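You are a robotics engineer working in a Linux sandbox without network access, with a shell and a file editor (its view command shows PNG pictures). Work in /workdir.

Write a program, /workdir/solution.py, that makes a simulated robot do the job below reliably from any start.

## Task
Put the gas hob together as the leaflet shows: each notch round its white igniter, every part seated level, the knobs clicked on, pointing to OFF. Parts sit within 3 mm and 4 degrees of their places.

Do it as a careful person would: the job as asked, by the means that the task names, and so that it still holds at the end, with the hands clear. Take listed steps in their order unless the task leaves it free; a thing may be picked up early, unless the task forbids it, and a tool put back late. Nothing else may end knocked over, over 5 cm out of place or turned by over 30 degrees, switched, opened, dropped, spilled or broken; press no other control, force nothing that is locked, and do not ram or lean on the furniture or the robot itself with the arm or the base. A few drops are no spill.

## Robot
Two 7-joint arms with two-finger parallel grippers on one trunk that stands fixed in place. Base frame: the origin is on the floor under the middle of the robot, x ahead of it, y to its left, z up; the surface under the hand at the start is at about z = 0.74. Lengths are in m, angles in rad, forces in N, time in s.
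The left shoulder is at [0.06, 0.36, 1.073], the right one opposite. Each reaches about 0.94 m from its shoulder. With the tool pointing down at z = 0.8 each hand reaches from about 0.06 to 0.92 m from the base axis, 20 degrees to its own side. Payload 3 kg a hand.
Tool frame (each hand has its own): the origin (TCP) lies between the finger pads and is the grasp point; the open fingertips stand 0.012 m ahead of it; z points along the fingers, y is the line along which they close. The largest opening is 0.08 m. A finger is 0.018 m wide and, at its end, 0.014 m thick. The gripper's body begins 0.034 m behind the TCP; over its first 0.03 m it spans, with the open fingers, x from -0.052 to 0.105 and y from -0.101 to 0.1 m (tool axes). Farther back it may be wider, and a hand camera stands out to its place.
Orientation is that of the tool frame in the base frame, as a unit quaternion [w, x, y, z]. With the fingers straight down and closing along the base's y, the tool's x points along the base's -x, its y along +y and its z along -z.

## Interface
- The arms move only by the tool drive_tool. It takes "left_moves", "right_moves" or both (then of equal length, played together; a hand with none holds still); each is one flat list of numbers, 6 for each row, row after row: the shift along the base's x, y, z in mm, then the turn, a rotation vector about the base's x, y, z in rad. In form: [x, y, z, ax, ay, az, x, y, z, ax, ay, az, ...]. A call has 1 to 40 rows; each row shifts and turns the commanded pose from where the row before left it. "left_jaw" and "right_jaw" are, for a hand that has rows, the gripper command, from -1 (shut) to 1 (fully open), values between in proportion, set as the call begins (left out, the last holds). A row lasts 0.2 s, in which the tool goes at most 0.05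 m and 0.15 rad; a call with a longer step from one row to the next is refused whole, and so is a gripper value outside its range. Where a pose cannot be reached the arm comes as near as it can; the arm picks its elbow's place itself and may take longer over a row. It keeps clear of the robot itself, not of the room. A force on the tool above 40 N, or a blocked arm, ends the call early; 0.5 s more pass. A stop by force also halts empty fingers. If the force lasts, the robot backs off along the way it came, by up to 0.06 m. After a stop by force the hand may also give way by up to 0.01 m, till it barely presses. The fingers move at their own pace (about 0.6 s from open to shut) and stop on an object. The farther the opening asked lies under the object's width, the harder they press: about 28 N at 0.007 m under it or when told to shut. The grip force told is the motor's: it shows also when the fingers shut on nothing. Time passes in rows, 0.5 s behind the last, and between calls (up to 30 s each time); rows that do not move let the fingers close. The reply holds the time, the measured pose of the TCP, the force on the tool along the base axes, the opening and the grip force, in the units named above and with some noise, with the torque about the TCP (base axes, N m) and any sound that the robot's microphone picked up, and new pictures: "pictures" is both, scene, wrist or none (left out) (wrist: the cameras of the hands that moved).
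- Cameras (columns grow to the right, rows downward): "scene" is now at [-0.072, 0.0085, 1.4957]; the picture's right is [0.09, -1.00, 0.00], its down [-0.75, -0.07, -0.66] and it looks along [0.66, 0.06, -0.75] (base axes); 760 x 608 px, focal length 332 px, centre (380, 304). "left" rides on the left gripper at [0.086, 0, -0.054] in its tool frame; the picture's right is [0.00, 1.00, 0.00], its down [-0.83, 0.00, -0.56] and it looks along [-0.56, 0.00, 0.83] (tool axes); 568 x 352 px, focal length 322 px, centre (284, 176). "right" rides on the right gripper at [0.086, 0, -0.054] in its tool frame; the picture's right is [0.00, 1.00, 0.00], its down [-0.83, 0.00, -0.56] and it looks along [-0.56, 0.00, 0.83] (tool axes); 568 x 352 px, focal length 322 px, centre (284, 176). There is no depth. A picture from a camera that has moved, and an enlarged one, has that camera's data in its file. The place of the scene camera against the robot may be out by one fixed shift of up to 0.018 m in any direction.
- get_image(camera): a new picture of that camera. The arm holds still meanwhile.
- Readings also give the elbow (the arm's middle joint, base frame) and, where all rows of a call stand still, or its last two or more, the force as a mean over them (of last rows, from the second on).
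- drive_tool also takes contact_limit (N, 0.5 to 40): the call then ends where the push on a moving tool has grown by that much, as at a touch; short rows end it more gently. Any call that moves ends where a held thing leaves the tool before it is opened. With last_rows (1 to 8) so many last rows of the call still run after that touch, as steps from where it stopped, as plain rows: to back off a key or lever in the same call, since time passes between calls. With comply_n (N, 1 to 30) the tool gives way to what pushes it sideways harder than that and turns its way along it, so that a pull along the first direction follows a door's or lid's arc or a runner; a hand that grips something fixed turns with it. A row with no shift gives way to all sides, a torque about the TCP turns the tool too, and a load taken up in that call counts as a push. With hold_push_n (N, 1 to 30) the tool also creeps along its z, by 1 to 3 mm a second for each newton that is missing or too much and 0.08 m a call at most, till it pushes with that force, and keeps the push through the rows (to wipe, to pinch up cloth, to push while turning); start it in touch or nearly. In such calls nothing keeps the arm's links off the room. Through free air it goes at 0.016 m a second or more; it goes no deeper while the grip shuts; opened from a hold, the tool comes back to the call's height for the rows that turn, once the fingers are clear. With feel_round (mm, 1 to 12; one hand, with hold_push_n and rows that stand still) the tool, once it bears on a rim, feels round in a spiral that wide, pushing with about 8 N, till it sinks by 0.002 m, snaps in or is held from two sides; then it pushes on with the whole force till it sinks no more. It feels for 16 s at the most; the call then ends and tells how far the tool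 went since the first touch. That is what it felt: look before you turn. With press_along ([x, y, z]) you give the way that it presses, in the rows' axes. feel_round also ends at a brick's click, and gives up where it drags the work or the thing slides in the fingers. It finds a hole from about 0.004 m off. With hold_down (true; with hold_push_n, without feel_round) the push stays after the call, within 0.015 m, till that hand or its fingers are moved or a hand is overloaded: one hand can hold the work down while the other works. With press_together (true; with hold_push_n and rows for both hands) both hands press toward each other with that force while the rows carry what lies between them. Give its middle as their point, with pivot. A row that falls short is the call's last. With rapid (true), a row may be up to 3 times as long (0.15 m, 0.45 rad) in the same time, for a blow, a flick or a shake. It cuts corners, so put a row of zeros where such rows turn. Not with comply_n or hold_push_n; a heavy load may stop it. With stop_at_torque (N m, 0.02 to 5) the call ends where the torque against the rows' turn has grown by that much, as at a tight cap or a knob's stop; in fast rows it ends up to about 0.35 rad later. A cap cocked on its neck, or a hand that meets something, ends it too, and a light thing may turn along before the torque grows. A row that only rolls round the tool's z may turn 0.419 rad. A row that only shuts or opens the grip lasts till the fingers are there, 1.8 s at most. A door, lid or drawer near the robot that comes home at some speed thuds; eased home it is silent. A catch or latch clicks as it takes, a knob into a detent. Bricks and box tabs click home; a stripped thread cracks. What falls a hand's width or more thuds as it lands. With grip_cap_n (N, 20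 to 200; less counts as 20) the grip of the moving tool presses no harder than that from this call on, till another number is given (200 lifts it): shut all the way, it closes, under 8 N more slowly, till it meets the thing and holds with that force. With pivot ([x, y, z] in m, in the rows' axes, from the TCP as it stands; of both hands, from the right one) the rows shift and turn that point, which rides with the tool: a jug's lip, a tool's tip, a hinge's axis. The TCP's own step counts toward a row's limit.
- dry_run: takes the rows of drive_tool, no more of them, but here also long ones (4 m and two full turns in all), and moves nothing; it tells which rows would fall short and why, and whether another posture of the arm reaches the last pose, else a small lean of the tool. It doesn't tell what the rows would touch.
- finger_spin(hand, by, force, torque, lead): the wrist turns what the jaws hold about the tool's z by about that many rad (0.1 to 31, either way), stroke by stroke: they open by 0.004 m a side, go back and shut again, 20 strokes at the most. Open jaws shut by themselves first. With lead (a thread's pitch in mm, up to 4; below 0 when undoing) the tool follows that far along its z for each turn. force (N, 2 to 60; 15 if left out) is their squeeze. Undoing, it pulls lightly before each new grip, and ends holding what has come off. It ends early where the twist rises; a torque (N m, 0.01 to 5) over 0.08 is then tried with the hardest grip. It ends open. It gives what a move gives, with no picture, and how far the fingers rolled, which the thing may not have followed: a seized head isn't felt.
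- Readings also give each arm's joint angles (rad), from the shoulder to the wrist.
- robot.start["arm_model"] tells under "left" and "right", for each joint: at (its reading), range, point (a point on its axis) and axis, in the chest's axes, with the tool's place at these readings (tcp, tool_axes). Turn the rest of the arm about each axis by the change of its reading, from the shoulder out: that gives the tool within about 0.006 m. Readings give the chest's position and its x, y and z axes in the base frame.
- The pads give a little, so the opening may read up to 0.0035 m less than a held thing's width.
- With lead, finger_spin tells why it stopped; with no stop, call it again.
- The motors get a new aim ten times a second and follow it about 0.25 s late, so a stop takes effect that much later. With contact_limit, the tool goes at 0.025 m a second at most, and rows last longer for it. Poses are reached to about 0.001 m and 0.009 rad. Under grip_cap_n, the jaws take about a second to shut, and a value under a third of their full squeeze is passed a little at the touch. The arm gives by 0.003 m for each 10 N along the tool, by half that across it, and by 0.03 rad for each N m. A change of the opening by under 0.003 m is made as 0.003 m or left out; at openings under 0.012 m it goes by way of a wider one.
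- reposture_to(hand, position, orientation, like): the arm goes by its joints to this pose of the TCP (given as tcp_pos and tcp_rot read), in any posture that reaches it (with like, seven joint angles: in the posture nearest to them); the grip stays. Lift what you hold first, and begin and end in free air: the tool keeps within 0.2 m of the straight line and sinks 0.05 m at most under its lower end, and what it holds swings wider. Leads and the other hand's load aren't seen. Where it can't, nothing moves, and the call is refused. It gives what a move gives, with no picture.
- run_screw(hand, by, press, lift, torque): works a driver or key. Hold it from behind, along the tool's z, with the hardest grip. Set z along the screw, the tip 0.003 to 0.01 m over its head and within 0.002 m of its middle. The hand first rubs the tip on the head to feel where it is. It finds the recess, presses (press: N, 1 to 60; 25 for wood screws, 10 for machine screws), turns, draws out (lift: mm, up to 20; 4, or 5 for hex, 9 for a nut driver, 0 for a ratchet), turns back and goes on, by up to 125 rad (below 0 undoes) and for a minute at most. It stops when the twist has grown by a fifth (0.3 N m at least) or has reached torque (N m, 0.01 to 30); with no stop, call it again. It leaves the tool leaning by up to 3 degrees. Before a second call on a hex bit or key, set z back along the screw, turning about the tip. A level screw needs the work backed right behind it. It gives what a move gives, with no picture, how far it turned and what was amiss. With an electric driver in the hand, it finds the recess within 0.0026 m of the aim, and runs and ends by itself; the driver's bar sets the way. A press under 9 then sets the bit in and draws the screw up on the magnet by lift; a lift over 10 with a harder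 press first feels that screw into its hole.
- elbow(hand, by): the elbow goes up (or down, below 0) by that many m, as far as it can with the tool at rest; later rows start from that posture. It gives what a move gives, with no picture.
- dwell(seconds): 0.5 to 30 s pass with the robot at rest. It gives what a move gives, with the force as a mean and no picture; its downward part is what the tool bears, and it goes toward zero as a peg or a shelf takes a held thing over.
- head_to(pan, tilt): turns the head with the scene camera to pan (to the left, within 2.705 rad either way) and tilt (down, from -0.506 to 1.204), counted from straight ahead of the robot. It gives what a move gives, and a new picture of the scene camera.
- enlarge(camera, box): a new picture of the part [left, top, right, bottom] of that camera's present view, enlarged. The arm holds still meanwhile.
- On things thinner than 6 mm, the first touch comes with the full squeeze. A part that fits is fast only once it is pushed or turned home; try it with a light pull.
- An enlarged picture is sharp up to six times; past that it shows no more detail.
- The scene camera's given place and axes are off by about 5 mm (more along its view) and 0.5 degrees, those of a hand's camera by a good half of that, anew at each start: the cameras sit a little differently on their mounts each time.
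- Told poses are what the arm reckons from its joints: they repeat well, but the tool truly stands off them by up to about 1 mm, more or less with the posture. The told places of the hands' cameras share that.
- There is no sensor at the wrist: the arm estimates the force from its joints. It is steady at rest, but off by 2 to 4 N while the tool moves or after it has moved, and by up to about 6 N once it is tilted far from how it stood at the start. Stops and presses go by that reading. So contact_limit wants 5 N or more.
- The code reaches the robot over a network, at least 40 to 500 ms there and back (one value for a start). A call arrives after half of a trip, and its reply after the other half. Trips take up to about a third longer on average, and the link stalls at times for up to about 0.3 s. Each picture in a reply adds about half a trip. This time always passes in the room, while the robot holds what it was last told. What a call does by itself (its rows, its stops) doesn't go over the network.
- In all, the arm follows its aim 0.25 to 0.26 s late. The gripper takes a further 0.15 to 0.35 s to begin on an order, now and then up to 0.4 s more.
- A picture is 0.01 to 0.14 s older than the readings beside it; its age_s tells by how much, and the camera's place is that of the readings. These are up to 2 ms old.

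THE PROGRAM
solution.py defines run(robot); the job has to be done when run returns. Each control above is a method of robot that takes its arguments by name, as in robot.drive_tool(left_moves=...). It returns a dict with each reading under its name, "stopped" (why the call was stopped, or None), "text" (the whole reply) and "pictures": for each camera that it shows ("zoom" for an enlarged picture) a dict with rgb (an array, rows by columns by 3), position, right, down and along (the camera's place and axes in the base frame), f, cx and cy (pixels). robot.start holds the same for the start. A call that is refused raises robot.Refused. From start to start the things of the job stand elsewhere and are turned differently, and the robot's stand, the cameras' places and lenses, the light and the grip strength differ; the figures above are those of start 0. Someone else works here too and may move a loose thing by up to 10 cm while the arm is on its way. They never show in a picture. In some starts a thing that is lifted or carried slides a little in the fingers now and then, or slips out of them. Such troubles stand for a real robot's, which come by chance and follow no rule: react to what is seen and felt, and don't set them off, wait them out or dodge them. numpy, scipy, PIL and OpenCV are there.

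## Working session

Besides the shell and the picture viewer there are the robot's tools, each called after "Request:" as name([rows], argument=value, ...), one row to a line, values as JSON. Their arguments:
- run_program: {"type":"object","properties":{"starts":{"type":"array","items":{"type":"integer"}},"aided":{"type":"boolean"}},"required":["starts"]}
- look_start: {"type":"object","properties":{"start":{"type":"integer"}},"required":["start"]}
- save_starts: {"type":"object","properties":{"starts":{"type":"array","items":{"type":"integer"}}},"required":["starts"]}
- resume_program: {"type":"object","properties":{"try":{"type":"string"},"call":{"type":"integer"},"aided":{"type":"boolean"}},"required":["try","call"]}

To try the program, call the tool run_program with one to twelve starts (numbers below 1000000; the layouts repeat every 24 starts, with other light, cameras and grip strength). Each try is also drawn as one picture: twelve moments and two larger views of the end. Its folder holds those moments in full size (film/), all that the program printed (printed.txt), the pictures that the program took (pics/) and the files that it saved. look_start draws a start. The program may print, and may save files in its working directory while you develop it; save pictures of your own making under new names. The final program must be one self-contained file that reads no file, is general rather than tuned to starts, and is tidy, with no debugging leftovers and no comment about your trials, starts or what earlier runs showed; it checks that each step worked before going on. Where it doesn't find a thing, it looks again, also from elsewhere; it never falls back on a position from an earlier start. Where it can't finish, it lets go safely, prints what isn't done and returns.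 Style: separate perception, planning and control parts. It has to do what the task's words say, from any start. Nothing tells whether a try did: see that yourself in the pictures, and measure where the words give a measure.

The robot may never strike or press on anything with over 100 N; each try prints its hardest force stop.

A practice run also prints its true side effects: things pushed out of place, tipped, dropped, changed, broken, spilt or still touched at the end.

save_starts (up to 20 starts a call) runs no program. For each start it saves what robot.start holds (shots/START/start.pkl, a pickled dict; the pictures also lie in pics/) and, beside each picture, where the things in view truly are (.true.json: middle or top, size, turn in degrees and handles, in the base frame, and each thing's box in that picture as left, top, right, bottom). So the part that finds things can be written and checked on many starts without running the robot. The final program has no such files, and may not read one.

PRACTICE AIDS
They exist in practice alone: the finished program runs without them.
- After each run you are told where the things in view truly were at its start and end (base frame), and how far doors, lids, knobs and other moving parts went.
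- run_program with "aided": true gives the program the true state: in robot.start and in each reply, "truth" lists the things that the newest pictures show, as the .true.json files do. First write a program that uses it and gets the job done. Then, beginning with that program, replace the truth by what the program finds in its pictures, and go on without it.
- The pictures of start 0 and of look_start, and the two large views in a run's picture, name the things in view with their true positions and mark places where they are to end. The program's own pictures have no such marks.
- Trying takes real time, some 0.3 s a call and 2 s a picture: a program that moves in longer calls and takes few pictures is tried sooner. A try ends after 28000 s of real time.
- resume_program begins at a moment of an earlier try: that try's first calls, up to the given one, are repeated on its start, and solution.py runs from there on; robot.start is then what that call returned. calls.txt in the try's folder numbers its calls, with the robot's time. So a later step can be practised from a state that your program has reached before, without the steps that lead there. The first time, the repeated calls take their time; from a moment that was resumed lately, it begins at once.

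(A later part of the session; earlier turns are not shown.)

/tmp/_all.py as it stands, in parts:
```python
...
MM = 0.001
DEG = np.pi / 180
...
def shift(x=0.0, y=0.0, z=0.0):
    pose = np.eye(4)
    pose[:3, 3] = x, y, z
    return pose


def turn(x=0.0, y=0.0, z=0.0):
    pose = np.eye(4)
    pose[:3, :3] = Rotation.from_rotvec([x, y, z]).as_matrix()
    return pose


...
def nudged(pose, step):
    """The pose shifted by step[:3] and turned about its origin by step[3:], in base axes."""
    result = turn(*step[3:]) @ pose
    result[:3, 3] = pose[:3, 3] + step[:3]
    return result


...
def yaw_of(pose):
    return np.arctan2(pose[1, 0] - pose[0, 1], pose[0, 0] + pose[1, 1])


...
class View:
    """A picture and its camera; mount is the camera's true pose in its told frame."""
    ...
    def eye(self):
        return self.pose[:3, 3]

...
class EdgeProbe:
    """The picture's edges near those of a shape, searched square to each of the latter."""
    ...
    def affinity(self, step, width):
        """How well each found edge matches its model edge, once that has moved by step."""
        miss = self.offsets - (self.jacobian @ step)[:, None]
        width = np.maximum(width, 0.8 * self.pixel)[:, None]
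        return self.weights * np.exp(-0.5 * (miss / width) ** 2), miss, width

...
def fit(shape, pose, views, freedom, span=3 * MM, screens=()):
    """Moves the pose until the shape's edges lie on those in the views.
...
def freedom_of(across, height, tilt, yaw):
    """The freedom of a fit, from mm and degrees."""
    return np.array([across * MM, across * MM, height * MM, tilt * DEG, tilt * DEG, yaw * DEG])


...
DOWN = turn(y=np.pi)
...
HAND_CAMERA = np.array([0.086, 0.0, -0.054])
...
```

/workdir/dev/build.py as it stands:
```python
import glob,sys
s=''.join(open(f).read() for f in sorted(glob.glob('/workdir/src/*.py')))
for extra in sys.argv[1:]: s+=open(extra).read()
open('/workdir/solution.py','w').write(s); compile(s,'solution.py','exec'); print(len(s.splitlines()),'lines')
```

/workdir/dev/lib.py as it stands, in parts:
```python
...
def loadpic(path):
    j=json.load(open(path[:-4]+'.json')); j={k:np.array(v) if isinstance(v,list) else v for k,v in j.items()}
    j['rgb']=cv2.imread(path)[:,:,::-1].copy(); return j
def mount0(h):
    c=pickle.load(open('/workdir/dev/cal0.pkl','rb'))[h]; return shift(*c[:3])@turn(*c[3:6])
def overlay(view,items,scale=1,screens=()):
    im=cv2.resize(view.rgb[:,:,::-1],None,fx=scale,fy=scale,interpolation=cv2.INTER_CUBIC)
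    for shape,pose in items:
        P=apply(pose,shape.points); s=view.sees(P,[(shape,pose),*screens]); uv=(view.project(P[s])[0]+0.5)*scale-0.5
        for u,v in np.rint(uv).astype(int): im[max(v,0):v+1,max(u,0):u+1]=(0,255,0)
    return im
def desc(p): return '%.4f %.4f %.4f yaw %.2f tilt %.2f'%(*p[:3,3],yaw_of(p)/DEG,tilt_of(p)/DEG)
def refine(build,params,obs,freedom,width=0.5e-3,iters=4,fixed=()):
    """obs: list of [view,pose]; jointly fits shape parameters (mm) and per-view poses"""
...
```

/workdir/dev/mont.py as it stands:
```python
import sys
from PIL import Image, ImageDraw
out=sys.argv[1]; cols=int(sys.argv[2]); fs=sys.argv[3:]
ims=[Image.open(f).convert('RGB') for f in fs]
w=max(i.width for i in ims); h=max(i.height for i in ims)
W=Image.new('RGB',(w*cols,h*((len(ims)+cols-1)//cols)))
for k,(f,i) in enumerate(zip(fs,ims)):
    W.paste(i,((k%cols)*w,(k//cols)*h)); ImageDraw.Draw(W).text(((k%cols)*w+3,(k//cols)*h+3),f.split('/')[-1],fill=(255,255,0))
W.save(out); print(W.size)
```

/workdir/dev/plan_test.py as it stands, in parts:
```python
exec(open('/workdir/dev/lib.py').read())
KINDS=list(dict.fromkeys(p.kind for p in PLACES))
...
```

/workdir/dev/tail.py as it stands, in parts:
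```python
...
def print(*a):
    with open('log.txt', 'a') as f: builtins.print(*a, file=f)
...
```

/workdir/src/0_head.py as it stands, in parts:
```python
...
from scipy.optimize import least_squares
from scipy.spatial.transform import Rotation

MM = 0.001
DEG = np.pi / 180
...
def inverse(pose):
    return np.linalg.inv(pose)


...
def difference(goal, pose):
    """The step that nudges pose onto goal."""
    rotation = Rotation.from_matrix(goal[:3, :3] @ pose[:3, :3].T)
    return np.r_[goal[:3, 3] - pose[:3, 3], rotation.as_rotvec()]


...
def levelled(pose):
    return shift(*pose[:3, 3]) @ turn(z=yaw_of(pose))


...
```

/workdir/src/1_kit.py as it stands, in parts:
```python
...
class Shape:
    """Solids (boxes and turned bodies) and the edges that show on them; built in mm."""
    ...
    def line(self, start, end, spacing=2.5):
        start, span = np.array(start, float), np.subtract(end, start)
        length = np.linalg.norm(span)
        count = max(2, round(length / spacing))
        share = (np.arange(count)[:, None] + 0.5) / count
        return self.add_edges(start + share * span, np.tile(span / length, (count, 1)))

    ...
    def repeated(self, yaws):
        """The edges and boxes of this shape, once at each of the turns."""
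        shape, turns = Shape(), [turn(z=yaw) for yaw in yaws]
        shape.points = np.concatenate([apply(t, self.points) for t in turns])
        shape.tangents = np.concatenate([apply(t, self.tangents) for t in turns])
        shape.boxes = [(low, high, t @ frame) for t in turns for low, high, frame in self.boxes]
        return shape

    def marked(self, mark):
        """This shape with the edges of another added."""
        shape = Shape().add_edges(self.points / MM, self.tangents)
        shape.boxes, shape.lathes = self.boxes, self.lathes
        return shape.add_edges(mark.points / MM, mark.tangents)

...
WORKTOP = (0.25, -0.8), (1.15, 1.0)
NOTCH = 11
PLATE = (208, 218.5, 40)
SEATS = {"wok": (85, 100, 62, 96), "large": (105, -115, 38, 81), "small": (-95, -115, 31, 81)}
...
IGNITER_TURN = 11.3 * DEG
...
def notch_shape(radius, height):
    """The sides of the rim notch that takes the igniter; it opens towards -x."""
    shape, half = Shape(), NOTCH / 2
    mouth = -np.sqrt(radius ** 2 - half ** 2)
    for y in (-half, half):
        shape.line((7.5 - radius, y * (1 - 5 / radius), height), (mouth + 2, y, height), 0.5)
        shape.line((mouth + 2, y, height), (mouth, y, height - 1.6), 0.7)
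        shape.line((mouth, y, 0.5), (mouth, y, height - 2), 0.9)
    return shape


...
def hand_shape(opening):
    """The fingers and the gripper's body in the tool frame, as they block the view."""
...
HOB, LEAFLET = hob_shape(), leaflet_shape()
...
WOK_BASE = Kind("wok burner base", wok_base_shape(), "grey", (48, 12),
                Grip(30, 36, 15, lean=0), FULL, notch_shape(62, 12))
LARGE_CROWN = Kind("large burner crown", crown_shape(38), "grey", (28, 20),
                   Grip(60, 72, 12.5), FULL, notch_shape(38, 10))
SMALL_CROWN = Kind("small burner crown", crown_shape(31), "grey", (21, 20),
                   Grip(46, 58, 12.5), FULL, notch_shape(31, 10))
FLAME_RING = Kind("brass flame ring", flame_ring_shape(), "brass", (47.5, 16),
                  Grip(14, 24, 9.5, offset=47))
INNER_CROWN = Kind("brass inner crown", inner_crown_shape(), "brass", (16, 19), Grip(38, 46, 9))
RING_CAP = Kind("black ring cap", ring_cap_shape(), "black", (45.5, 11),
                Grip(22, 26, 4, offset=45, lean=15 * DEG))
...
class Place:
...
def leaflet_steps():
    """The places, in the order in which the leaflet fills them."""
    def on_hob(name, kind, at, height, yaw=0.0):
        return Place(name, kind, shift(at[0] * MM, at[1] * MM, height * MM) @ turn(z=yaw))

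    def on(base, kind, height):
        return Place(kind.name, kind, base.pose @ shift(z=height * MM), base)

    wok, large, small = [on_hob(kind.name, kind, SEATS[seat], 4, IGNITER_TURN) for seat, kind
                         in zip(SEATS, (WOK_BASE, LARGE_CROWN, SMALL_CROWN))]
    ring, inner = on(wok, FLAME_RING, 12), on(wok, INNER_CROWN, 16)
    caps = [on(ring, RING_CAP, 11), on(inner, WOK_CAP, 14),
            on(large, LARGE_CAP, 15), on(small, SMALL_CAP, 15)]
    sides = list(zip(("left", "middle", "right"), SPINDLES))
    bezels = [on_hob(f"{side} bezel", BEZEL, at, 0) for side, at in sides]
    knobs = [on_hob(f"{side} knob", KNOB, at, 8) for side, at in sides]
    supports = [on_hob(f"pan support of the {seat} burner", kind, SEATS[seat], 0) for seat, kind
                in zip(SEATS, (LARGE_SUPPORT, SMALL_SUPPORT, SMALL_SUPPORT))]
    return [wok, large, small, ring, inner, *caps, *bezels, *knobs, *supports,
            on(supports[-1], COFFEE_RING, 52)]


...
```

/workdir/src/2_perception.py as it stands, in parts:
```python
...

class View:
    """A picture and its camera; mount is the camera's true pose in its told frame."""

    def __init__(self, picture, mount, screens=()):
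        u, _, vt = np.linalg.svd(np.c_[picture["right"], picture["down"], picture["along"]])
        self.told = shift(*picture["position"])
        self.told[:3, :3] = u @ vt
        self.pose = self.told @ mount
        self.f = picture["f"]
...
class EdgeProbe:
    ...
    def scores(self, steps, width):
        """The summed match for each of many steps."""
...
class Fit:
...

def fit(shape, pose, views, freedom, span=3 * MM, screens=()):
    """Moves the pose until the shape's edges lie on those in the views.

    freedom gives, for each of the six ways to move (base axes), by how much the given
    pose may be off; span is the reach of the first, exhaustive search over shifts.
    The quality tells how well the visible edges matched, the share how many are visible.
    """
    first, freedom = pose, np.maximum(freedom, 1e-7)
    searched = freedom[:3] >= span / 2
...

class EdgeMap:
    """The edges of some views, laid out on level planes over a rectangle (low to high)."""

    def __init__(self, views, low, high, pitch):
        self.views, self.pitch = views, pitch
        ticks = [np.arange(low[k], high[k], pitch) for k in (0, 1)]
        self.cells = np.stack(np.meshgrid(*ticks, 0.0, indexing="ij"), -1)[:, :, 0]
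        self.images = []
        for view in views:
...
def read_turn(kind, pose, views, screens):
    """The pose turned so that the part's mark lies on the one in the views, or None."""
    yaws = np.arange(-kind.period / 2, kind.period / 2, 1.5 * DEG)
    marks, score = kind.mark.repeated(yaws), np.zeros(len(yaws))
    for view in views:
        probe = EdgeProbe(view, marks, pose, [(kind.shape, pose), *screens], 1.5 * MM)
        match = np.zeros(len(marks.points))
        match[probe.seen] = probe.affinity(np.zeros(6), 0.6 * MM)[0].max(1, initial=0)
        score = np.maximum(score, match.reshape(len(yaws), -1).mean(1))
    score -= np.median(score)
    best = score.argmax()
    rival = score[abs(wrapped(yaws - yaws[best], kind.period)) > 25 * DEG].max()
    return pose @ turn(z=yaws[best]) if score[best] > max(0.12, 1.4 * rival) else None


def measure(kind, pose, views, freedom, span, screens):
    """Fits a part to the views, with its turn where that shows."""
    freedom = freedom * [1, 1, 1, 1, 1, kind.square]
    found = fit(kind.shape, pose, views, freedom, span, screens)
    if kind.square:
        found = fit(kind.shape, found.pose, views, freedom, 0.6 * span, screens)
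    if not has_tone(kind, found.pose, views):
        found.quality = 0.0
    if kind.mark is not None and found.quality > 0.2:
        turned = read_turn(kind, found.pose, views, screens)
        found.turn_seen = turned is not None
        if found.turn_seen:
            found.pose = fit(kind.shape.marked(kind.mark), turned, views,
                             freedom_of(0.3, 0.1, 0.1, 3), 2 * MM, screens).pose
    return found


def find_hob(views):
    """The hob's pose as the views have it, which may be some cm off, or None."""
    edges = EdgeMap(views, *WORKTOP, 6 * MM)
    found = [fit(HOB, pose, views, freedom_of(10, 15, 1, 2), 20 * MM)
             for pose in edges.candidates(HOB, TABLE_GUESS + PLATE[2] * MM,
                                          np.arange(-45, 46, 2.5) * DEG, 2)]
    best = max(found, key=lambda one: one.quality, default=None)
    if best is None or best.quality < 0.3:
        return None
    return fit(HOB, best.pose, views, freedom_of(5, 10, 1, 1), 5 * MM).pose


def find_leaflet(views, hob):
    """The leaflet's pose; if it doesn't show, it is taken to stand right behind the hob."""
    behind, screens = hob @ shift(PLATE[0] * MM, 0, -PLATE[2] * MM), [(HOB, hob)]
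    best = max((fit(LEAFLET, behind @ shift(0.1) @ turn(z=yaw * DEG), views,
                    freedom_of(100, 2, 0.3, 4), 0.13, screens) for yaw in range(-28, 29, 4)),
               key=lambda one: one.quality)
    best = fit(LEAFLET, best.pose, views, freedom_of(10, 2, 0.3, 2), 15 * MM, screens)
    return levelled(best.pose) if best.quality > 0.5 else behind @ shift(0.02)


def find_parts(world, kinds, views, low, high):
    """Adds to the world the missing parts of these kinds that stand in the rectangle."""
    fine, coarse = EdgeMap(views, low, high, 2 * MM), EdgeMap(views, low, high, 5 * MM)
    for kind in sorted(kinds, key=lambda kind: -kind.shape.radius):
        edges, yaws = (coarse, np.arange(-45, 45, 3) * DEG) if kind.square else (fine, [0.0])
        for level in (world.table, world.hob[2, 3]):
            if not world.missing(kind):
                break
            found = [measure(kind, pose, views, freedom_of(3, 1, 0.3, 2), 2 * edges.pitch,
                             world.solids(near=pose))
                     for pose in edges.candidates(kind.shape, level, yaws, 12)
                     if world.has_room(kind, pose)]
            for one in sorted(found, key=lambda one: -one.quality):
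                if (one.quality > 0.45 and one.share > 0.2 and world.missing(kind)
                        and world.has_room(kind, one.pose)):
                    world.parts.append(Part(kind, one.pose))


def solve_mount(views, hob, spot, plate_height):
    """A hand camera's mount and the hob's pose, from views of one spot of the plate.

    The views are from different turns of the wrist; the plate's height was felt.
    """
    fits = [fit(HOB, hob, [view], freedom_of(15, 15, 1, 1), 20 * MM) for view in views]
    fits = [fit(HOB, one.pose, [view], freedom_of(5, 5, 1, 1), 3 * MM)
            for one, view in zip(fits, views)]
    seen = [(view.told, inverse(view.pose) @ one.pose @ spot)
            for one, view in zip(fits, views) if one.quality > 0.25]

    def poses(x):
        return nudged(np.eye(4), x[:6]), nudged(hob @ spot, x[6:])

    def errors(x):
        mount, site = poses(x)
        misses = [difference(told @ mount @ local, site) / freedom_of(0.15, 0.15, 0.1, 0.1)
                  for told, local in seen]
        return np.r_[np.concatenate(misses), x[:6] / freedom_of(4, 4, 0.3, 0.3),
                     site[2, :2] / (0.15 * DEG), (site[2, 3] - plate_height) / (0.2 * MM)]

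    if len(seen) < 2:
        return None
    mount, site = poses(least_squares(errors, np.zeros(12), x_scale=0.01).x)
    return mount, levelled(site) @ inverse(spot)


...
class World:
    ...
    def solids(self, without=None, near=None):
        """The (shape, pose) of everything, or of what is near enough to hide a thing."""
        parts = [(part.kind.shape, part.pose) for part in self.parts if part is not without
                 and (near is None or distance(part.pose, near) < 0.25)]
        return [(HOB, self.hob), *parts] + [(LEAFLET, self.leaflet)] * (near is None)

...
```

```bash
cd /workdir && cat > /tmp/r.py <<'E'
exec(open('/workdir/dev/lib.py').read())
Z=sorted(glob.glob('runs/005_start0/pics/*zoom.png'))[7:]
idx=[i for i in range(16) if i not in (10,11,14)]+[99]
T=json.load(open(glob.glob('/workdir/shots/0/**/*scene.true.json',recursive=True)[0]))['things']
mount=nudged(np.eye(4),np.array([0.03,-1.45,-5.42,-3.83,-2.02,-1.19])*MM)
v0=View(loadpic(sorted(glob.glob('runs/012_start0/pics/*right.png'))[4]),mount)
for i,k,R,h in ((0,WOK_BASE,62,12),(5,LARGE_CROWN,38,10),(7,SMALL_CROWN,31,10)):
    obs=[]
    for v in [View(loadpic(z),mount0('right')) for z in Z[2*idx.index(i):][:2]]+[v0]*(i==0):
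        p=shift(*T[i]['centre'][:2],0.74)@turn(z=(T[i]['yaw']+101.3)*DEG)
        obs.append([v,fit(k.shape,p,[v],freedom_of(3,0.5,0.1,0),4e-3).pose])
    def b(w0,w1,back):
        s=Shape(); m=-np.sqrt(R**2-25)
        for y in (-1,1): s.line((7.5-R,y*w0,h),(m+2,y*w1,h),0.21); s.line((m,y*w1,0.5),(m,y*w1,h-2),0.51)
        s.line((back-R,-3,h),(back-R,3,h),0.3)
        return k.shape.marked(s)
    refine(b,dict(w0=4.7,w1=5,back=8),obs,freedom_of(0.2,0.1,0.05,2)); print([round(yaw_of(p)/DEG-T[i]['yaw']-90,1) for v,p in obs])
    if i==0:
        pose=obs[-1][1]; yaws=np.arange(-np.pi,np.pi,1.5*DEG); marks=k.mark.repeated(yaws)
        pr=EdgeProbe(v0,marks,pose,[(k.shape,pose)],1.5e-3); m=np.zeros(len(marks.points)); m[pr.seen]=pr.affinity(np.zeros(6),0.6e-3)[0].max(1,initial=0)
        sc=m.reshape(len(yaws),-1).mean(1); print(sc[112:129].round(2),np.median(sc),np.sort(sc)[-8:],len(marks.points),pr.seen.reshape(len(yaws),-1).mean(1)[120])
E
python3 /tmp/r.py
```

```text
w0=4.67(0.14) w1=4.72(0.10) back=7.36(0.12)
[np.float64(10.9), np.float64(10.7), np.float64(10.9)]
[0.   0.15 0.23 0.   0.   0.   0.   0.18 0.34 0.18 0.   0.   0.   0.   0.23 0.14 0.  ] 0.006470294041825915 [0.2649 0.2704 0.2882 0.305  0.308  0.3326 0.3436 0.3514] 12480 1.0
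w0=4.84(0.13) w1=4.93(0.07) back=7.33(0.21)
[np.float64(11.2), np.float64(11.0)]
w0=4.90(0.10) w1=4.92(0.06) back=7.36(0.21)
[np.float64(11.5), np.float64(11.3)]
```

```bash
cd /workdir && python3 - <<'E'
s=open('src/1_kit.py').read()
s=s.replace("NOTCH = 11\n","NOTCH = 9.6\n").replace("shape.line((7.5 - radius, y * (1 - 5 / radius), height), (mouth + 2, y, height), 0.5)","shape.line((7.3 - radius, y, height), (mouth + 2, y, height), 0.4)")
s=s.replace("(mouth, y, height - 2), 0.9)","(mouth, y, height - 2), 1.2)")
open('src/1_kit.py','w').write(s)
s=open('src/2_perception.py').read()
s=s.replace('''        score = np.maximum(score, match.reshape(len(yaws), -1).mean(1))
    score -= np.median(score)
''','''        match = match.reshape(len(yaws), -1)
        score = np.maximum(score, np.sqrt(match[:, left].mean(1) * match[:, ~left].mean(1)))
    score -= np.median(score)
''').replace('''    marks, score = kind.mark.repeated(yaws), np.zeros(len(yaws))
''','''    marks, left = kind.mark.repeated(yaws), kind.mark.points[:, 1] > 0
    score = np.zeros(len(yaws))
''').replace("max(0.12, 1.4 * rival)","max(0.15, 1.3 * rival)")
open('src/2_perception.py','w').write(s)
E
sed -i 's/^    best = score.argmax()$/    best = score.argmax()/' src/2_perception.py; python3 dev/build.py dev/tail.py
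```

```text
1462 lines
```

Request:
run_program(starts=[0], aided=true)

```text
start 0: the program ran to its end; ended at 331 s after 165 calls; force stops 0; side effects: none; picture: runs/013_start0/film.png
truly, at the start (base frame, m): wok burner base middle [0.664, -0.23, 0.752], turned -58.0 degrees; brass flame ring middle [0.781, 0.656, 0.748], turned -101.0 degrees; black ring cap middle [0.636, 0.69, 0.745], turned -100.0 degrees; brass inner crown middle [0.474, -0.2, 0.749], turned -64.0 degrees; wok burner cap middle [0.502, -0.269, 0.746], turned -93.0 degrees; large burner crown middle [0.64, -0.365, 0.75], turned -128.0 degrees; large burner cap middle [0.764, -0.434, 0.746], turned -95.0 degrees; small burner crown middle [0.615, -0.474, 0.75], turned -120.0 degrees; small burner cap middle [0.901, -0.4, 0.746], turned -93.0 degrees; knob bezel middle [0.416, -0.306, 0.744], turned -108.0 degrees; knob bezel middle [0.429, -0.408, 0.744], turned -94.0 degrees; knob bezel middle [0.434, -0.491, 0.744], turned -108.0 degrees; large pan support middle [0.518, 0.449, 0.768], turned -84.0 degrees; small pan support middle [0.844, 0.451, 0.768], turned -69.0 degrees; small pan support middle [0.909, -0.244, 0.768], turned -78.0 degrees; coffee pot ring middle [0.483, 0.642, 0.746], turned -89.0 degrees
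truly, at the end (base frame, m): wok burner base middle [0.705, 0.2, 0.794], turned -89.0 degrees; brass flame ring middle [0.704, 0.201, 0.807], turned -76.0 degrees; black ring cap middle [0.705, 0.2, 0.818], turned -105.0 degrees; brass inner crown middle [0.705, 0.201, 0.807], turned -8.0 degrees; wok burner cap middle [0.502, -0.269, 0.746], turned -93.0 degrees; large burner crown middle [0.725, -0.014, 0.792], turned -89.0 degrees; large burner cap middle [0.764, -0.434, 0.746], turned -95.0 degrees; small burner crown middle [0.525, -0.015, 0.792], turned -90.0 degrees; small burner cap middle [0.901, -0.4, 0.746], turned -93.0 degrees; knob bezel middle [0.416, -0.306, 0.744], turned -108.0 degrees; knob bezel middle [0.429, -0.408, 0.744], turned -94.0 degrees; knob bezel middle [0.434, -0.491, 0.744], turned -108.0 degrees; large pan support middle [0.518, 0.449, 0.768], turned -84.0 degrees; small pan support middle [0.844, 0.451, 0.768], turned -69.0 degrees; small pan support middle [0.909, -0.244, 0.768], turned -78.0 degrees; coffee pot ring middle [0.483, 0.642, 0.746], turned -89.0 degrees
```

```bash
cd /workdir && sed -n '/^found/,$p' runs/013_start0/log.txt | sed 's/: the force on the tool changed.*got//' | cut -c1-220 | head -90
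```

```text
found 19 []
    [35] fit wok burner base q0.63 s0.96 d[ 0.09 -0.95 -0.7   0.05  0.05  0.  ]
    [35] fit +mark q0.63 s0.96 d[ 0.    0.01 -0.    0.01  0.    0.12]
[35] t=84 TAKE right wok burner base at 663.0 -229.6 740.0 y43.0 t0.1 cost 5.0 lean 0 head 43 -> None
    opening 29.2 grasp miss [ 0.36 -0.39 -0.03  0.4  -0.09  0.05]
    [43] fit wok burner base q0.65 s0.67 d[-0.8   0.57  0.13  0.12  0.1   0.  ]
    [43] fit +mark q0.66 s0.69 d[ 0.    0.   -0.   -0.   -0.   -0.51]
    [48] drive_tool stopped=stopped in row 10 (right hand) []
wok burner base touched True height -0.7404076795578529 [-0.5  0.8  2.2] clock: 107.8
left_tcp_pos: [0.4502, 0.6005, 1.1503]
left_tcp_rot: [-0.004, 0.002, 1.0, -0.002]
left_force: [-1.3, -0.6, 0.0]
left_wrist_torque: [0.12, -0.06, 0.0]
left_opening: 0.0
left_finger_force: 20.0
left_joint angles: [0.583, -0.588, -0.934, 2.175, -0.469, 1.375, -0.162]
left_elbow: [-0.016, 0
    [52] fit wok burner base q0.65 s0.95 d[ 0.07  0.51  0.22  0.15  0.14 -0.  ]
    [52] fit +mark q0.66 s0.95 d[-0.    0.    0.    0.    0.   -0.16]
   after 0.6496329513697381 [ 0.26  1.23 -0.52 -0.02  0.07 -2.93]
    [55] fit wok burner base q0.61 s0.96 d[ 0.92  0.51  0.27  0.11 -0.1  -0.  ]
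    [55] fit +mark q0.62 s0.96 d[ 0.    0.    0.    0.01 -0.   -0.24]
[55] t=122 TAKE left wok burner base at 530.8 82.7 780.3 y8.1 t0.1 cost 0.0 lean 0 head 8 -> wok burner base
    opening 29.2 grasp miss [ 0.17 -0.11  0.16  0.02 -0.23  0.06]
    [63] fit wok burner base q0.58 s0.68 d[-0.19  1.    0.57  0.01  0.01  0.  ]
    [63] fit +mark q0.59 s0.70 d[ 0.    0.    0.01  0.    0.   -0.6 ]
    [63] fit hob q0.59 s0.06 d[ 0.52  0.68  0.01  0.1   0.05 -0.03]
    [68] drive_tool stopped=stopped in row 17 (left hand) []
wok burner base touched True height -1.907035134792845 [0.8 0.4 0.2] clock: 146.2
left_tcp_pos: [0.7063, 0.2006, 0.8094]
left_tcp_rot: [0.003, -0.108, 0.994, -0.001]
left_force: [0.8, 0.4, 0.2]
left_wrist_torque: [-0.1, -0.04, 0.08]
left_opening: 0.0292
left_finger_force: 28.0
left_joint angles: [0.532, 0.742, -0.318, 1.733, 0.328, 0.714, 0.26]
left_elbow: [0.307, 0.
    [72] fit wok burner base q0.59 s0.96 d[-0.09  0.28 -0.43  0.25  0.22  0.  ]
    [72] fit +mark q0.59 s0.96 d[ 0.   -0.   -0.    0.    0.   -0.44]
   after 0.5887728320280786 [ 0.6   0.33 -2.34  0.25  0.07  0.08]
    [75] fit large burner crown q0.67 s0.88 d[-0.38 -0.89 -0.25 -0.02  0.02 -0.  ]
    [75] fit +mark q0.67 s0.89 d[ 0.   -0.   -0.   -0.    0.    0.05]
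[75] t=159 TAKE right large burner crown at 639.4 -364.7 739.6 y-26.8 t0.1 cost 0.0 lean 0 head -27 -> large burner crown
    opening 58.7 grasp miss [-0.54  0.09  0.42  0.36  0.5  -0.12]
    [83] fit large burner crown q0.68 s0.68 d[ 0.29  0.55  0.41  0.13 -0.03 -0.  ]
    [83] fit +mark q0.69 s0.71 d[-0.01 -0.    0.01  0.    0.   -0.12]
    [83] fit hob q0.63 s0.12 d[-0.19 -0.4  -0.22  0.09  0.06  0.05]
    [85] drive_tool stopped=stopped in row 16 (right hand) []
large burner crown touched True height -2.088857305819314 [-0.5  0.3  0.7] clock: 180.8
left_tcp_pos: [0.45, 0.5997, 1.1498]
left_tcp_rot: [-0.001, 0.0, 1.0, -0.001]
left_force: [-0.5, 0.3, -1.1]
left_wrist_torque: [0.06, -0.07, 0.14]
left_opening: 0.0362
left_finger_force: 0.1
left_joint angles: [0.271, -0.433, -0.709, 2.197, -0.286, 1.295, -0.309]
left_elbow: [0.0012, 0.
    [89] fit large burner crown q0.60 s0.89 d[-0.16  0.61 -0.28 -0.15  0.17 -0.  ]
    [89] fit +mark q0.62 s0.90 d[ 0.    0.   -0.    0.    0.    0.18]
   after 0.6033465393010338 [ 0.26  0.84 -2.36  0.04  0.07  0.46]
    [91] fit small burner crown q0.67 s0.89 d[-0.11 -1.1  -0.27  0.02  0.05 -0.  ]
    [91] fit +mark q0.68 s0.90 d[-0.   -0.   -0.    0.    0.    0.21]
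[91] t=190 TAKE right small burner crown at 614.4 -473.6 739.8 y-18.5 t0.1 cost 0.0 lean 0 head -19 -> small burner crown
    opening 44.5 grasp miss [ 0.4  -0.3   0.99  0.    0.   -0.12]
    [99] fit small burner crown q0.71 s0.64 d[ 0.55  0.45  0.24 -0.06  0.01  0.  ]
    [99] fit +mark q0.72 s0.68 d[-0.   -0.    0.01 -0.    0.   -0.03]
    [99] fit hob q0.65 s0.12 d[-0.21 -0.51 -0.19  0.08  0.07  0.04]
    [101] drive_tool stopped=stopped in row 15 (right hand) []
small burner crown touched True height -2.4042221083565574 [ 0.  -0.2  0.5] clock: 211.9
left_tcp_pos: [0.4498, 0.5996, 1.1499]
left_tcp_rot: [-0.001, 0.0, 1.0, -0.001]
left_force: [-0.1, -0.8, -1.3]
left_wrist_torque: [0.08, -0.09, 0.05]
left_opening: 0.0362
left_finger_force: 0.0
left_joint angles: [0.271, -0.433, -0.707, 2.197, -0.286, 1.295, -0.309]
left_elbow: [0.0012,
    [105] fit small burner crown q0.57 s0.89 d[-0.1   0.39 -0.14  0.16 -0.24  0.  ]
    [105] fit +mark q0.60 s0.90 d[ 0.    0.   -0.    0.   -0.    0.21]
   after 0.572668252448581 [-0.01  0.79 -2.54  0.09  0.15  0.26]
    [109] fit brass flame ring q0.64 s0.77 d[-1.23 -0.09  0.51  0.07 -0.14  0.  ]
[109] t=228 TAKE left brass flame ring at 781.5 658.2 740.2 y0.0 t0.0 cost 0.5 lean 0 head -30 -> brass flame ring
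    opening 14.6 grasp miss [-0.84  0.6   0.22 -0.25 -0.05 -0.13]
    [117] fit brass flame ring q0.77 s0.49 d[-0.67  0.65 -2.31 -0.75  0.46 -0.  ]
    [117] fit wok burner base q0.44 s0.47 d[-1.59 -0.42  0.51 -0.02 -0.07 -0.  ]
    [122] drive_tool stopped=stopped in row 12 (left hand) []
brass flame ring touched True height 0.2930400392330279 [-0.2  0.6 -0.7] clock: 252.3
left_tcp_pos: [0.6994, 0.1521, 0.8208]
left_tcp_rot: [0.008, 0.035, 0.999, 0.01]
left_force: [-0.2, 0.6, -0.7]
```

```bash
cd /workdir && sed -n '/TAKE left brass flame/,$p' runs/013_start0/log.txt | grep -v '^left_' | sed 's/: the force on the tool changed.*got//' | cut -c1-200 | tail -n +6; python3 dev/mont.py /tmp/m.png 2 runs/013_start0/dbg_{063,117}.jpg $(ls runs/013_start0/dbg_* | tail -n 4)
```

```text
brass flame ring touched True height 0.2930400392330279 [-0.2  0.6 -0.7] clock: 252.3
    [126] fit brass flame ring q0.74 s0.76 d[ 1.21  0.76  1.26  2.13 -4.73 -0.  ]
   after 0.7429879166124187 [ 1.36  0.46  2.07  2.73 -5.05 -0.13]
    [128] fit brass inner crown q0.58 s0.79 d[ 1.38 -0.59 -0.57 -0.01 -0.02  0.  ]
[128] t=261 TAKE left brass inner crown at 474.3 -199.7 739.7 y0.0 t0.0 cost 2.6 lean 0 head -60 -> brass inner crown
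    opening 37.3 grasp miss [ 0.17  0.06 -0.73  0.07  0.36  0.25]
    [136] fit brass inner crown q0.65 s0.74 d[ 1.09  0.64  0.53  0.18  0.02 -0.  ]
    [136] fit wok burner base q0.56 s0.66 d[ 1.3   0.46 -1.63  0.   -0.05 -0.  ]
    [141] drive_tool stopped=stopped in row 14 (left hand) []
brass inner crown touched True height -0.6214671874968936 [-0.4  0.3  0.5] clock: 286.8
    [145] fit brass inner crown q0.66 s0.79 d[-1.4   0.67 -0.15  0.1  -0.74  0.  ]
   after 0.6597866047192131 [-0.45  0.67 -0.78  0.05 -0.69  0.05]
    [147] fit black ring cap q0.53 s0.83 d[-0.56  0.39  0.55  0.05 -0.08  0.  ]
[147] t=296 TAKE left black ring cap at 636.0 692.1 740.7 y0.0 t0.2 cost 2.5 lean 0 head -0 -> black ring cap
    opening 20.5 grasp miss [ 0.14 -0.48  0.13  0.34  0.    0.23]
    [155] fit black ring cap q0.36 s0.54 d[-1.52  1.2  -2.44  0.42  1.05 -0.  ]
    [155] fit brass flame ring q0.26 s0.48 d[-1.21  0.89 -0.83 -0.06 -0.01  0.  ]
    [160] drive_tool stopped=stopped in row 7 (left hand) []
black ring cap touched True height 7.458253513171753 [ 0.  -0.5 -1.9] clock: 319.6
    [164] fit black ring cap q0.41 s0.85 d[ 2.18  0.96 -2.94  1.19 -6.04 -0.  ]
   after 0.41374875662184457 [ 2.32  0.73  4.38  1.01 -6.21  0.07]
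Stopped: no wok burner cap can be brought to its place.
END 33.148309199
(2272, 2112)
```

View /tmp/m.png

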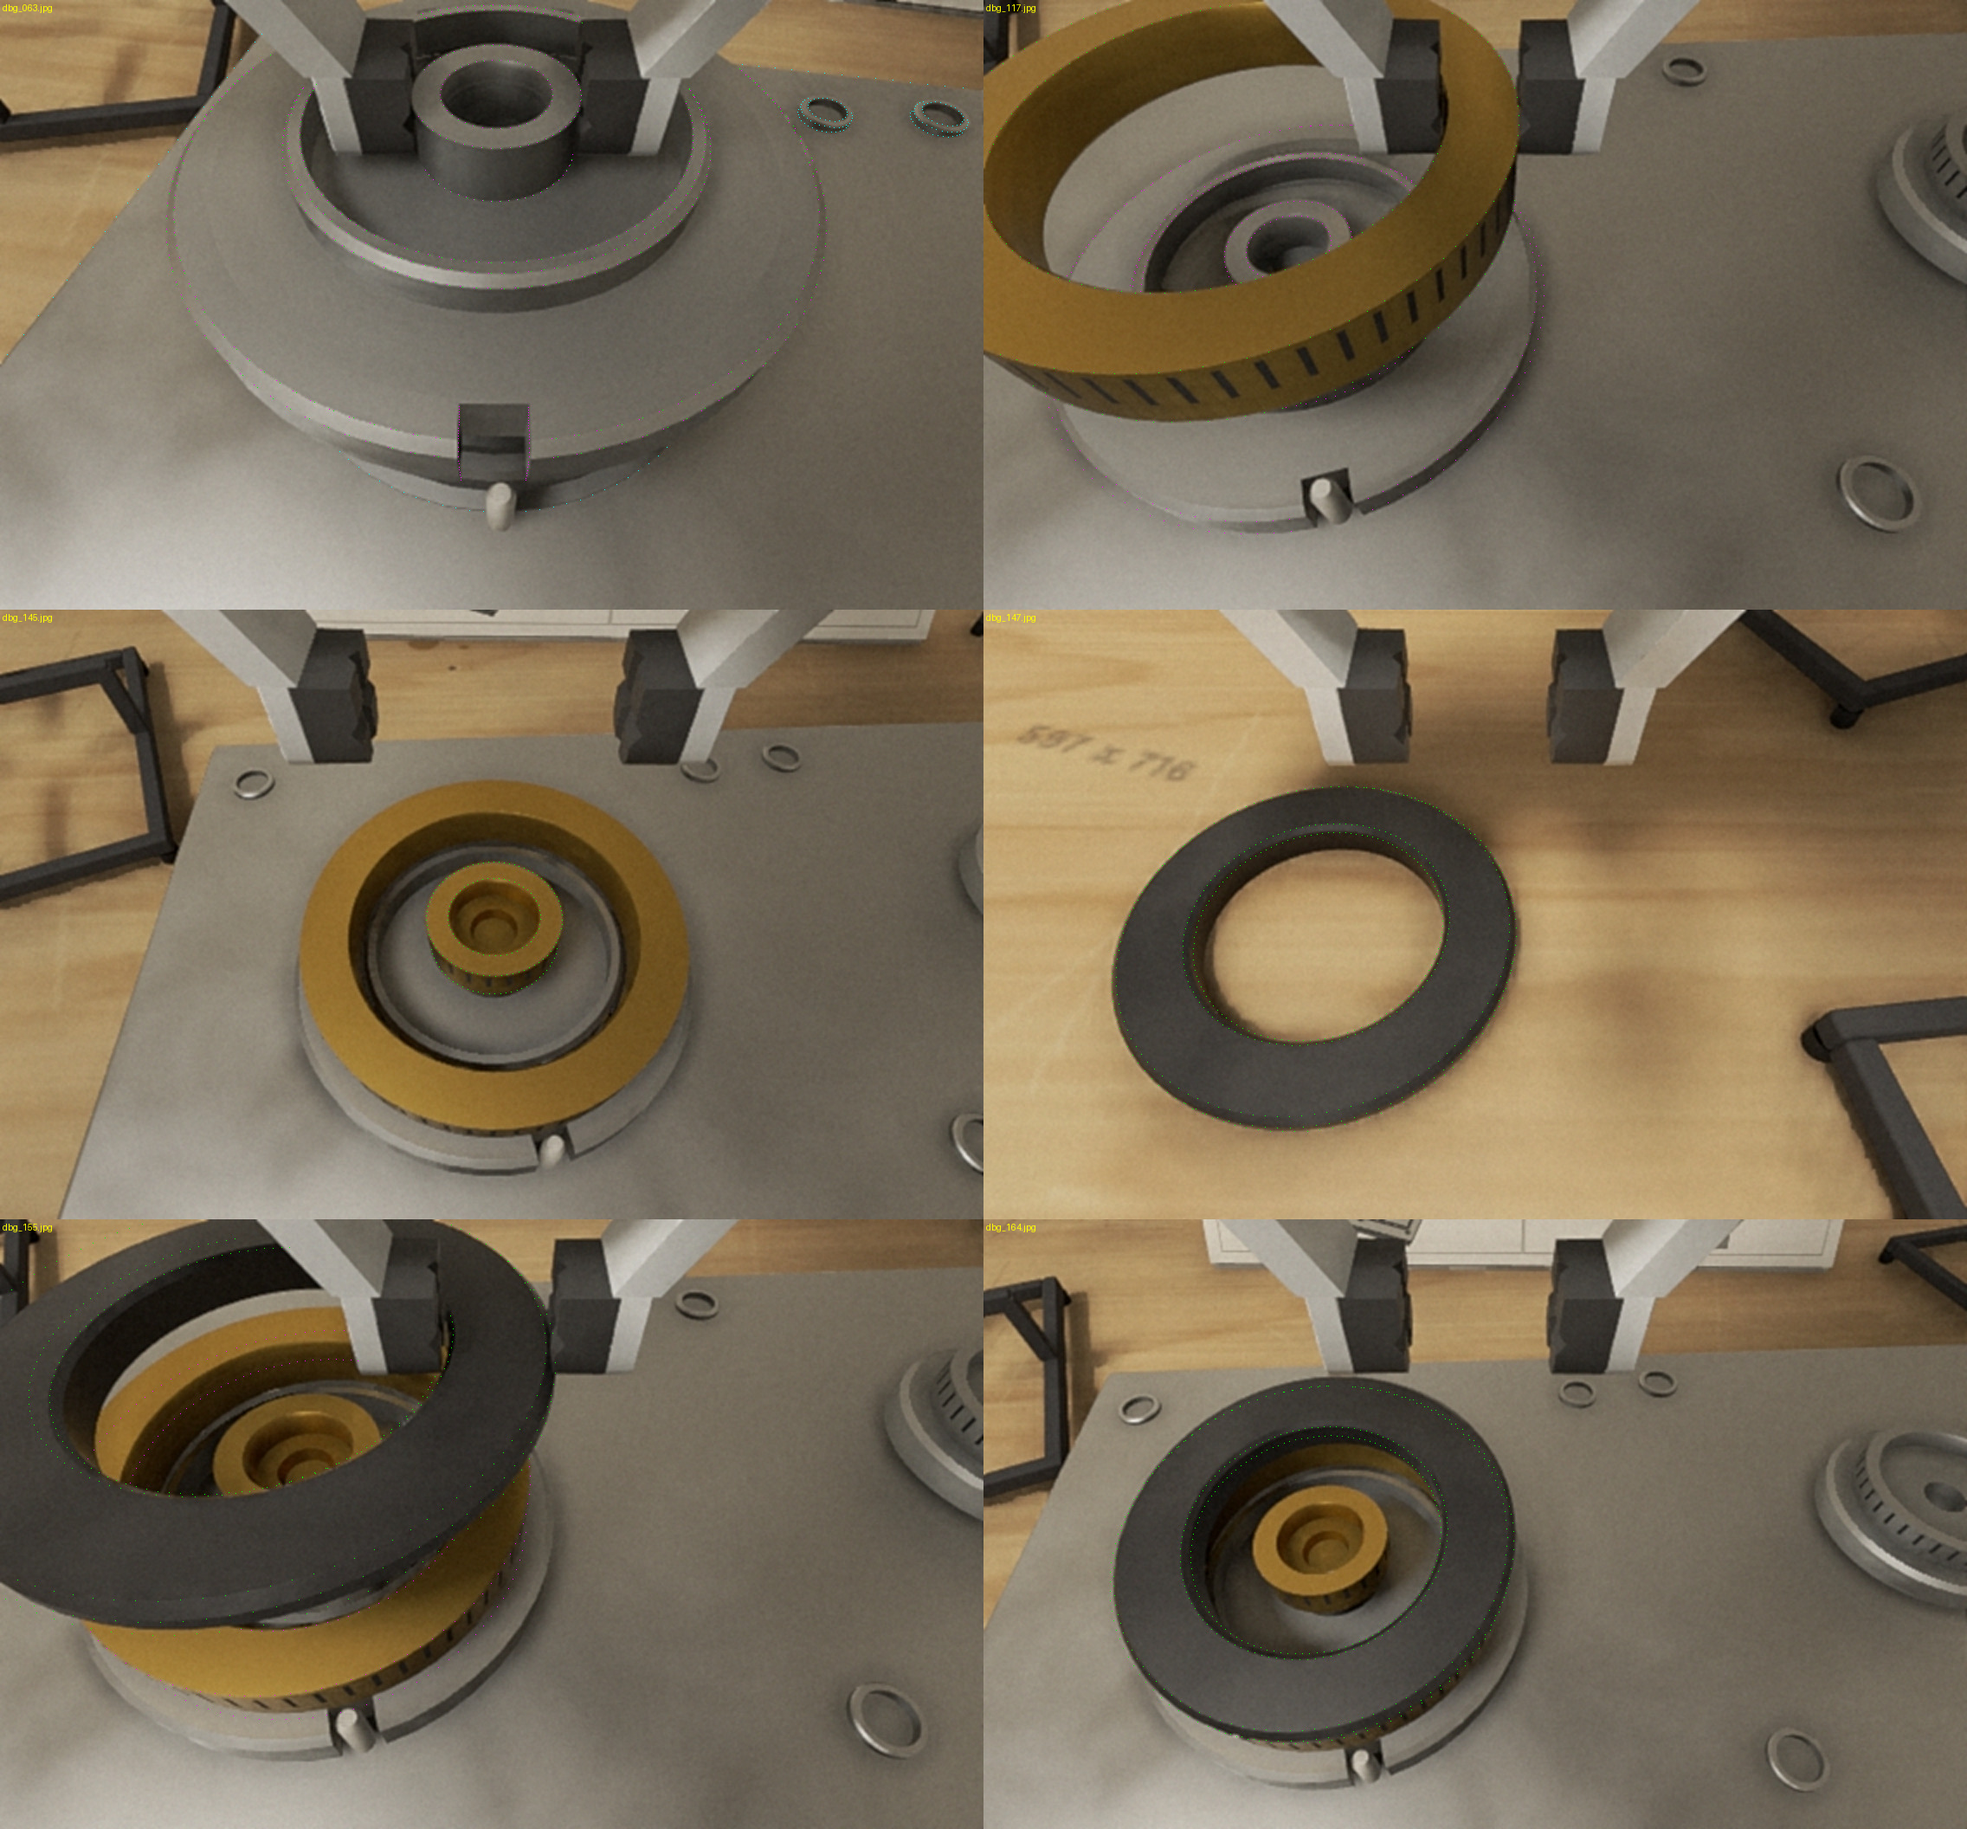

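```bash
cd /workdir && python3 - <<'E'
s=open('src/2_perception.py').read()
old=s[s.index('def fit('):s.index('class EdgeMap')]
new='''def descend(probes, step, drift, freedom, widths):
    """Improves a step so that the probes match better; drift is what has been moved before."""
    for width in np.repeat(widths, 5):
        normal, pull = np.diag(freedom ** -2.0), -(drift + step) / freedom ** 2
        for probe in probes:
            match, miss, blur = probe.affinity(step, width)
            match *= 0.2 / (match.sum(1, keepdims=True) + 0.3) / blur ** 2
            normal += probe.jacobian.T @ (probe.jacobian * match.sum(1)[:, None])
            pull += probe.jacobian.T @ (match * miss).sum(1)
        step = step + np.linalg.solve(normal, pull)
    return step


def fit(shape, pose, views, freedom, screens=()):
    """Moves the pose until the shape's edges lie on those in the views.

    freedom gives, for each of the six ways to move (base axes), by how much the given pose
    is apt to be off; twice that is searched. The quality tells how well the visible edges
    matched, the share how many are visible.
    """
    freedom = np.maximum(freedom, 1e-7)
    travel = 2 * freedom * [1, 1, 1, *[shape.radius] * 3]
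    width = 0.3 * MM
    while np.prod(1 + 1.3 * travel / width) > len(SPREAD):
        width *= 1.1
    probes = [EdgeProbe(view, shape, pose, screens, np.linalg.norm(travel)) for view in views]
    steps = 2 * freedom * SPREAD
    score = sum(probe.scores(steps, width) for probe in probes)
    fits = []
    for _ in range(5):
        step = steps[score.argmax()]
        score[abs((steps - step) * travel / (2 * freedom)).max(1) < 2 * width] = -1
        step = descend(probes, step, np.zeros(6), freedom, (width, width / 2))
        fits.append(polish(shape, nudged(pose, step), pose, views, freedom, screens, width))
    return max(fits, key=lambda one: one.quality * np.sqrt(one.share) * (
        1 - 0.01 * np.sum((difference(one.pose, pose) / freedom) ** 2)))


def polish(shape, pose, first, views, freedom, screens, width):
    probes = [EdgeProbe(view, shape, pose, screens, 2 * width) for view in views]
    step = descend(probes, np.zeros(6), difference(pose, first), freedom,
                   np.geomspace(width / 2, 0.12 * MM, 3))
    match = np.concatenate([probe.affinity(step, 0.3 * MM)[0].max(1, initial=0)
                            for probe in probes])
    share = np.any([probe.seen for probe in probes], axis=0).mean()
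    return Fit(nudged(pose, step), float(match.mean()) if len(match) else 0.0, float(share))


'''
s=s.replace(old,new)
s=s.replace("class View:",'SPREAD = np.r_[np.zeros((1, 6)), 2 * qmc.Halton(6, scramble=False).random(4000)[1:] - 1]\n\n\nclass View:')
s=s.replace('''def measure(kind, pose, views, freedom, span, screens):''','''def measure(kind, pose, views, freedom, screens):''')
s=s.replace('''    found = fit(kind.shape, pose, views, freedom, span, screens)
    if kind.square:
        found = fit(kind.shape, found.pose, views, freedom, 0.6 * span, screens)
''','''    found = fit(kind.shape, pose, views, freedom, screens)
''')
s=s.replace('''            found.pose = fit(kind.shape.marked(kind.mark), turned, views,
                             freedom_of(0.3, 0.1, 0.1, 3), 2 * MM, screens).pose''','''            found.pose = polish(kind.shape.marked(kind.mark), turned, turned, views,
                                freedom_of(0.3, 0.1, 0.1, 3), screens, 1.5 * MM).pose''')
s=s.replace("freedom_of(10, 15, 1, 2), 20 * MM)","freedom_of(10, 12, 0.5, 1))").replace("freedom_of(5, 10, 1, 1), 5 * MM)","freedom_of(3, 3, 0.4, 0.4))")
old=s[s.index("    best = max((fit(LEAFLET"):s.index("    return levelled(best.pose) if best.quality > 0.5")]
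s=s.replace(old,'''    best = max((fit(LEAFLET, behind @ shift(0.1) @ turn(z=yaw * DEG), views,
                    freedom_of(65, 1, 0.2, 3), screens) for yaw in range(-24, 25, 12)),
               key=lambda one: one.quality)
    best = fit(LEAFLET, best.pose, views, freedom_of(6, 2, 0.3, 1), screens)
''')
s=s.replace('''freedom_of(3, 1, 0.3, 2), 2 * edges.pitch,
                             world.solids(near=pose))''','''freedom, world.solids(near=pose))''')
s=s.replace('''        for level in (world.table''','''        freedom = freedom_of(edges.pitch / MM, 0.7, 0.2, 1.5)
        for level in (world.table''')
s=s.replace("freedom_of(15, 15, 1, 1), 20 * MM)","freedom_of(5, 5, 0.3, 0.3))").replace("freedom_of(5, 5, 1, 1), 3 * MM)","freedom_of(1.5, 1.5, 0.3, 0.3))")
open('src/2_perception.py','w').write(s)
s=open('src/0_head.py').read()
s=s.replace("import Rotation\n","import Rotation\nfrom scipy.stats import qmc\n"); open('src/0_head.py','w').write(s)
s=open('src/1_kit.py').read()
s=s.replace("SEATS[seat], 4, IGNITER_TURN","SEATS[seat], 2, IGNITER_TURN").replace("on(wok, INNER_CROWN, 16)","on(wok, INNER_CROWN, 16)"); open('src/1_kit.py','w').write(s)
E
cat > /tmp/r.py <<'E'
exec(open('/workdir/dev/lib.py').read())
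mount=nudged(np.eye(4),np.array([1.06,1.19,-3.46,-1.8,-0.71,-0.86])*MM)
def view(n,op):
    p=loadpic(f'runs/013_start0/pics/{n-1:03d}_left.png'); v=View(p,mount)
    cam=np.eye(4); cam[:3,:3]=np.c_[[0,1,0],[-0.829,0,-0.559],[-0.559,0,0.829]]; cam[:3,3]=HAND_CAMERA
    tool=v.told@inverse(cam); v.screens=[(hand_shape(op*MM),tool)]; return v,tool
print(sorted(os.listdir('runs/013_start0/pics'))[-12::2])
ims=[]
for n,op,k,z in ((117,14.6,FLAME_RING,0),(155,20.5,RING_CAP,0)):
    v,tool=view(n,op); p=tool@inverse(shift(0,-k.grip.offset*MM,(k.grip.tips+12)*MM)@DOWN)
    for F in ((2,1.5,3,0),(1.5,1.5,2,0),(3,3,4,0)):
        t0=time.time(); f=fit(k.shape,p,[v],freedom_of(*F)); print(k.name,F,'%.2f'%f.quality,(difference(f.pose,p)/freedom_of(1,1,1,1)).round(2),'%.2fs'%(time.time()-t0))
    ims.append(overlay(v,[(k.shape,f.pose)],2)[::-1,::-1][:500,:750])
    if n==117:
        g=fit(WOK_BASE.shape,shift(0.7055,0.2012,0.7825),[v],freedom_of(1,0.7,0.2,0),[(k.shape,f.pose)]); print(desc(g.pose),g.quality)
cv2.imwrite('/tmp/m.png',np.hstack(ims))
for n in (72,145):
    v,tool=view(n,36); g=fit(WOK_BASE.shape,shift(0.7055,0.2012,0.7825),[v],freedom_of(1,0.7,0.2,0)); print(n,desc(g.pose),g.quality)
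    g=fit(HOB,shift(0.62,0.101,0.7806),[v],freedom_of(1,0.7,0.1,0.1),[(WOK_BASE.shape,g.pose)]); print(n,desc(g.pose@shift(.085,.1)),g.quality)
E
python3 /tmp/r.py
```

```text
['156_left.json', '165_left.json', '175_left.json', '177_left.json', '186_left.json', '196_left.json']Traceback (most recent call last):
  File "/tmp/r.py", line 10, in <module>
    v,tool=view(n,op); p=tool@inverse(shift(0,-k.grip.offset*MM,(k.grip.tips+12)*MM)@DOWN)
           ~~~~^^^^^^
  File "/tmp/r.py", line 4, in view
    p=loadpic(f'runs/013_start0/pics/{n-1:03d}_left.png'); v=View(p,mount)
  File "<string>", line 7, in loadpic
FileNotFoundError: [Errno 2] No such file or directory: 'runs/013_start0/pics/116_left.json'
```

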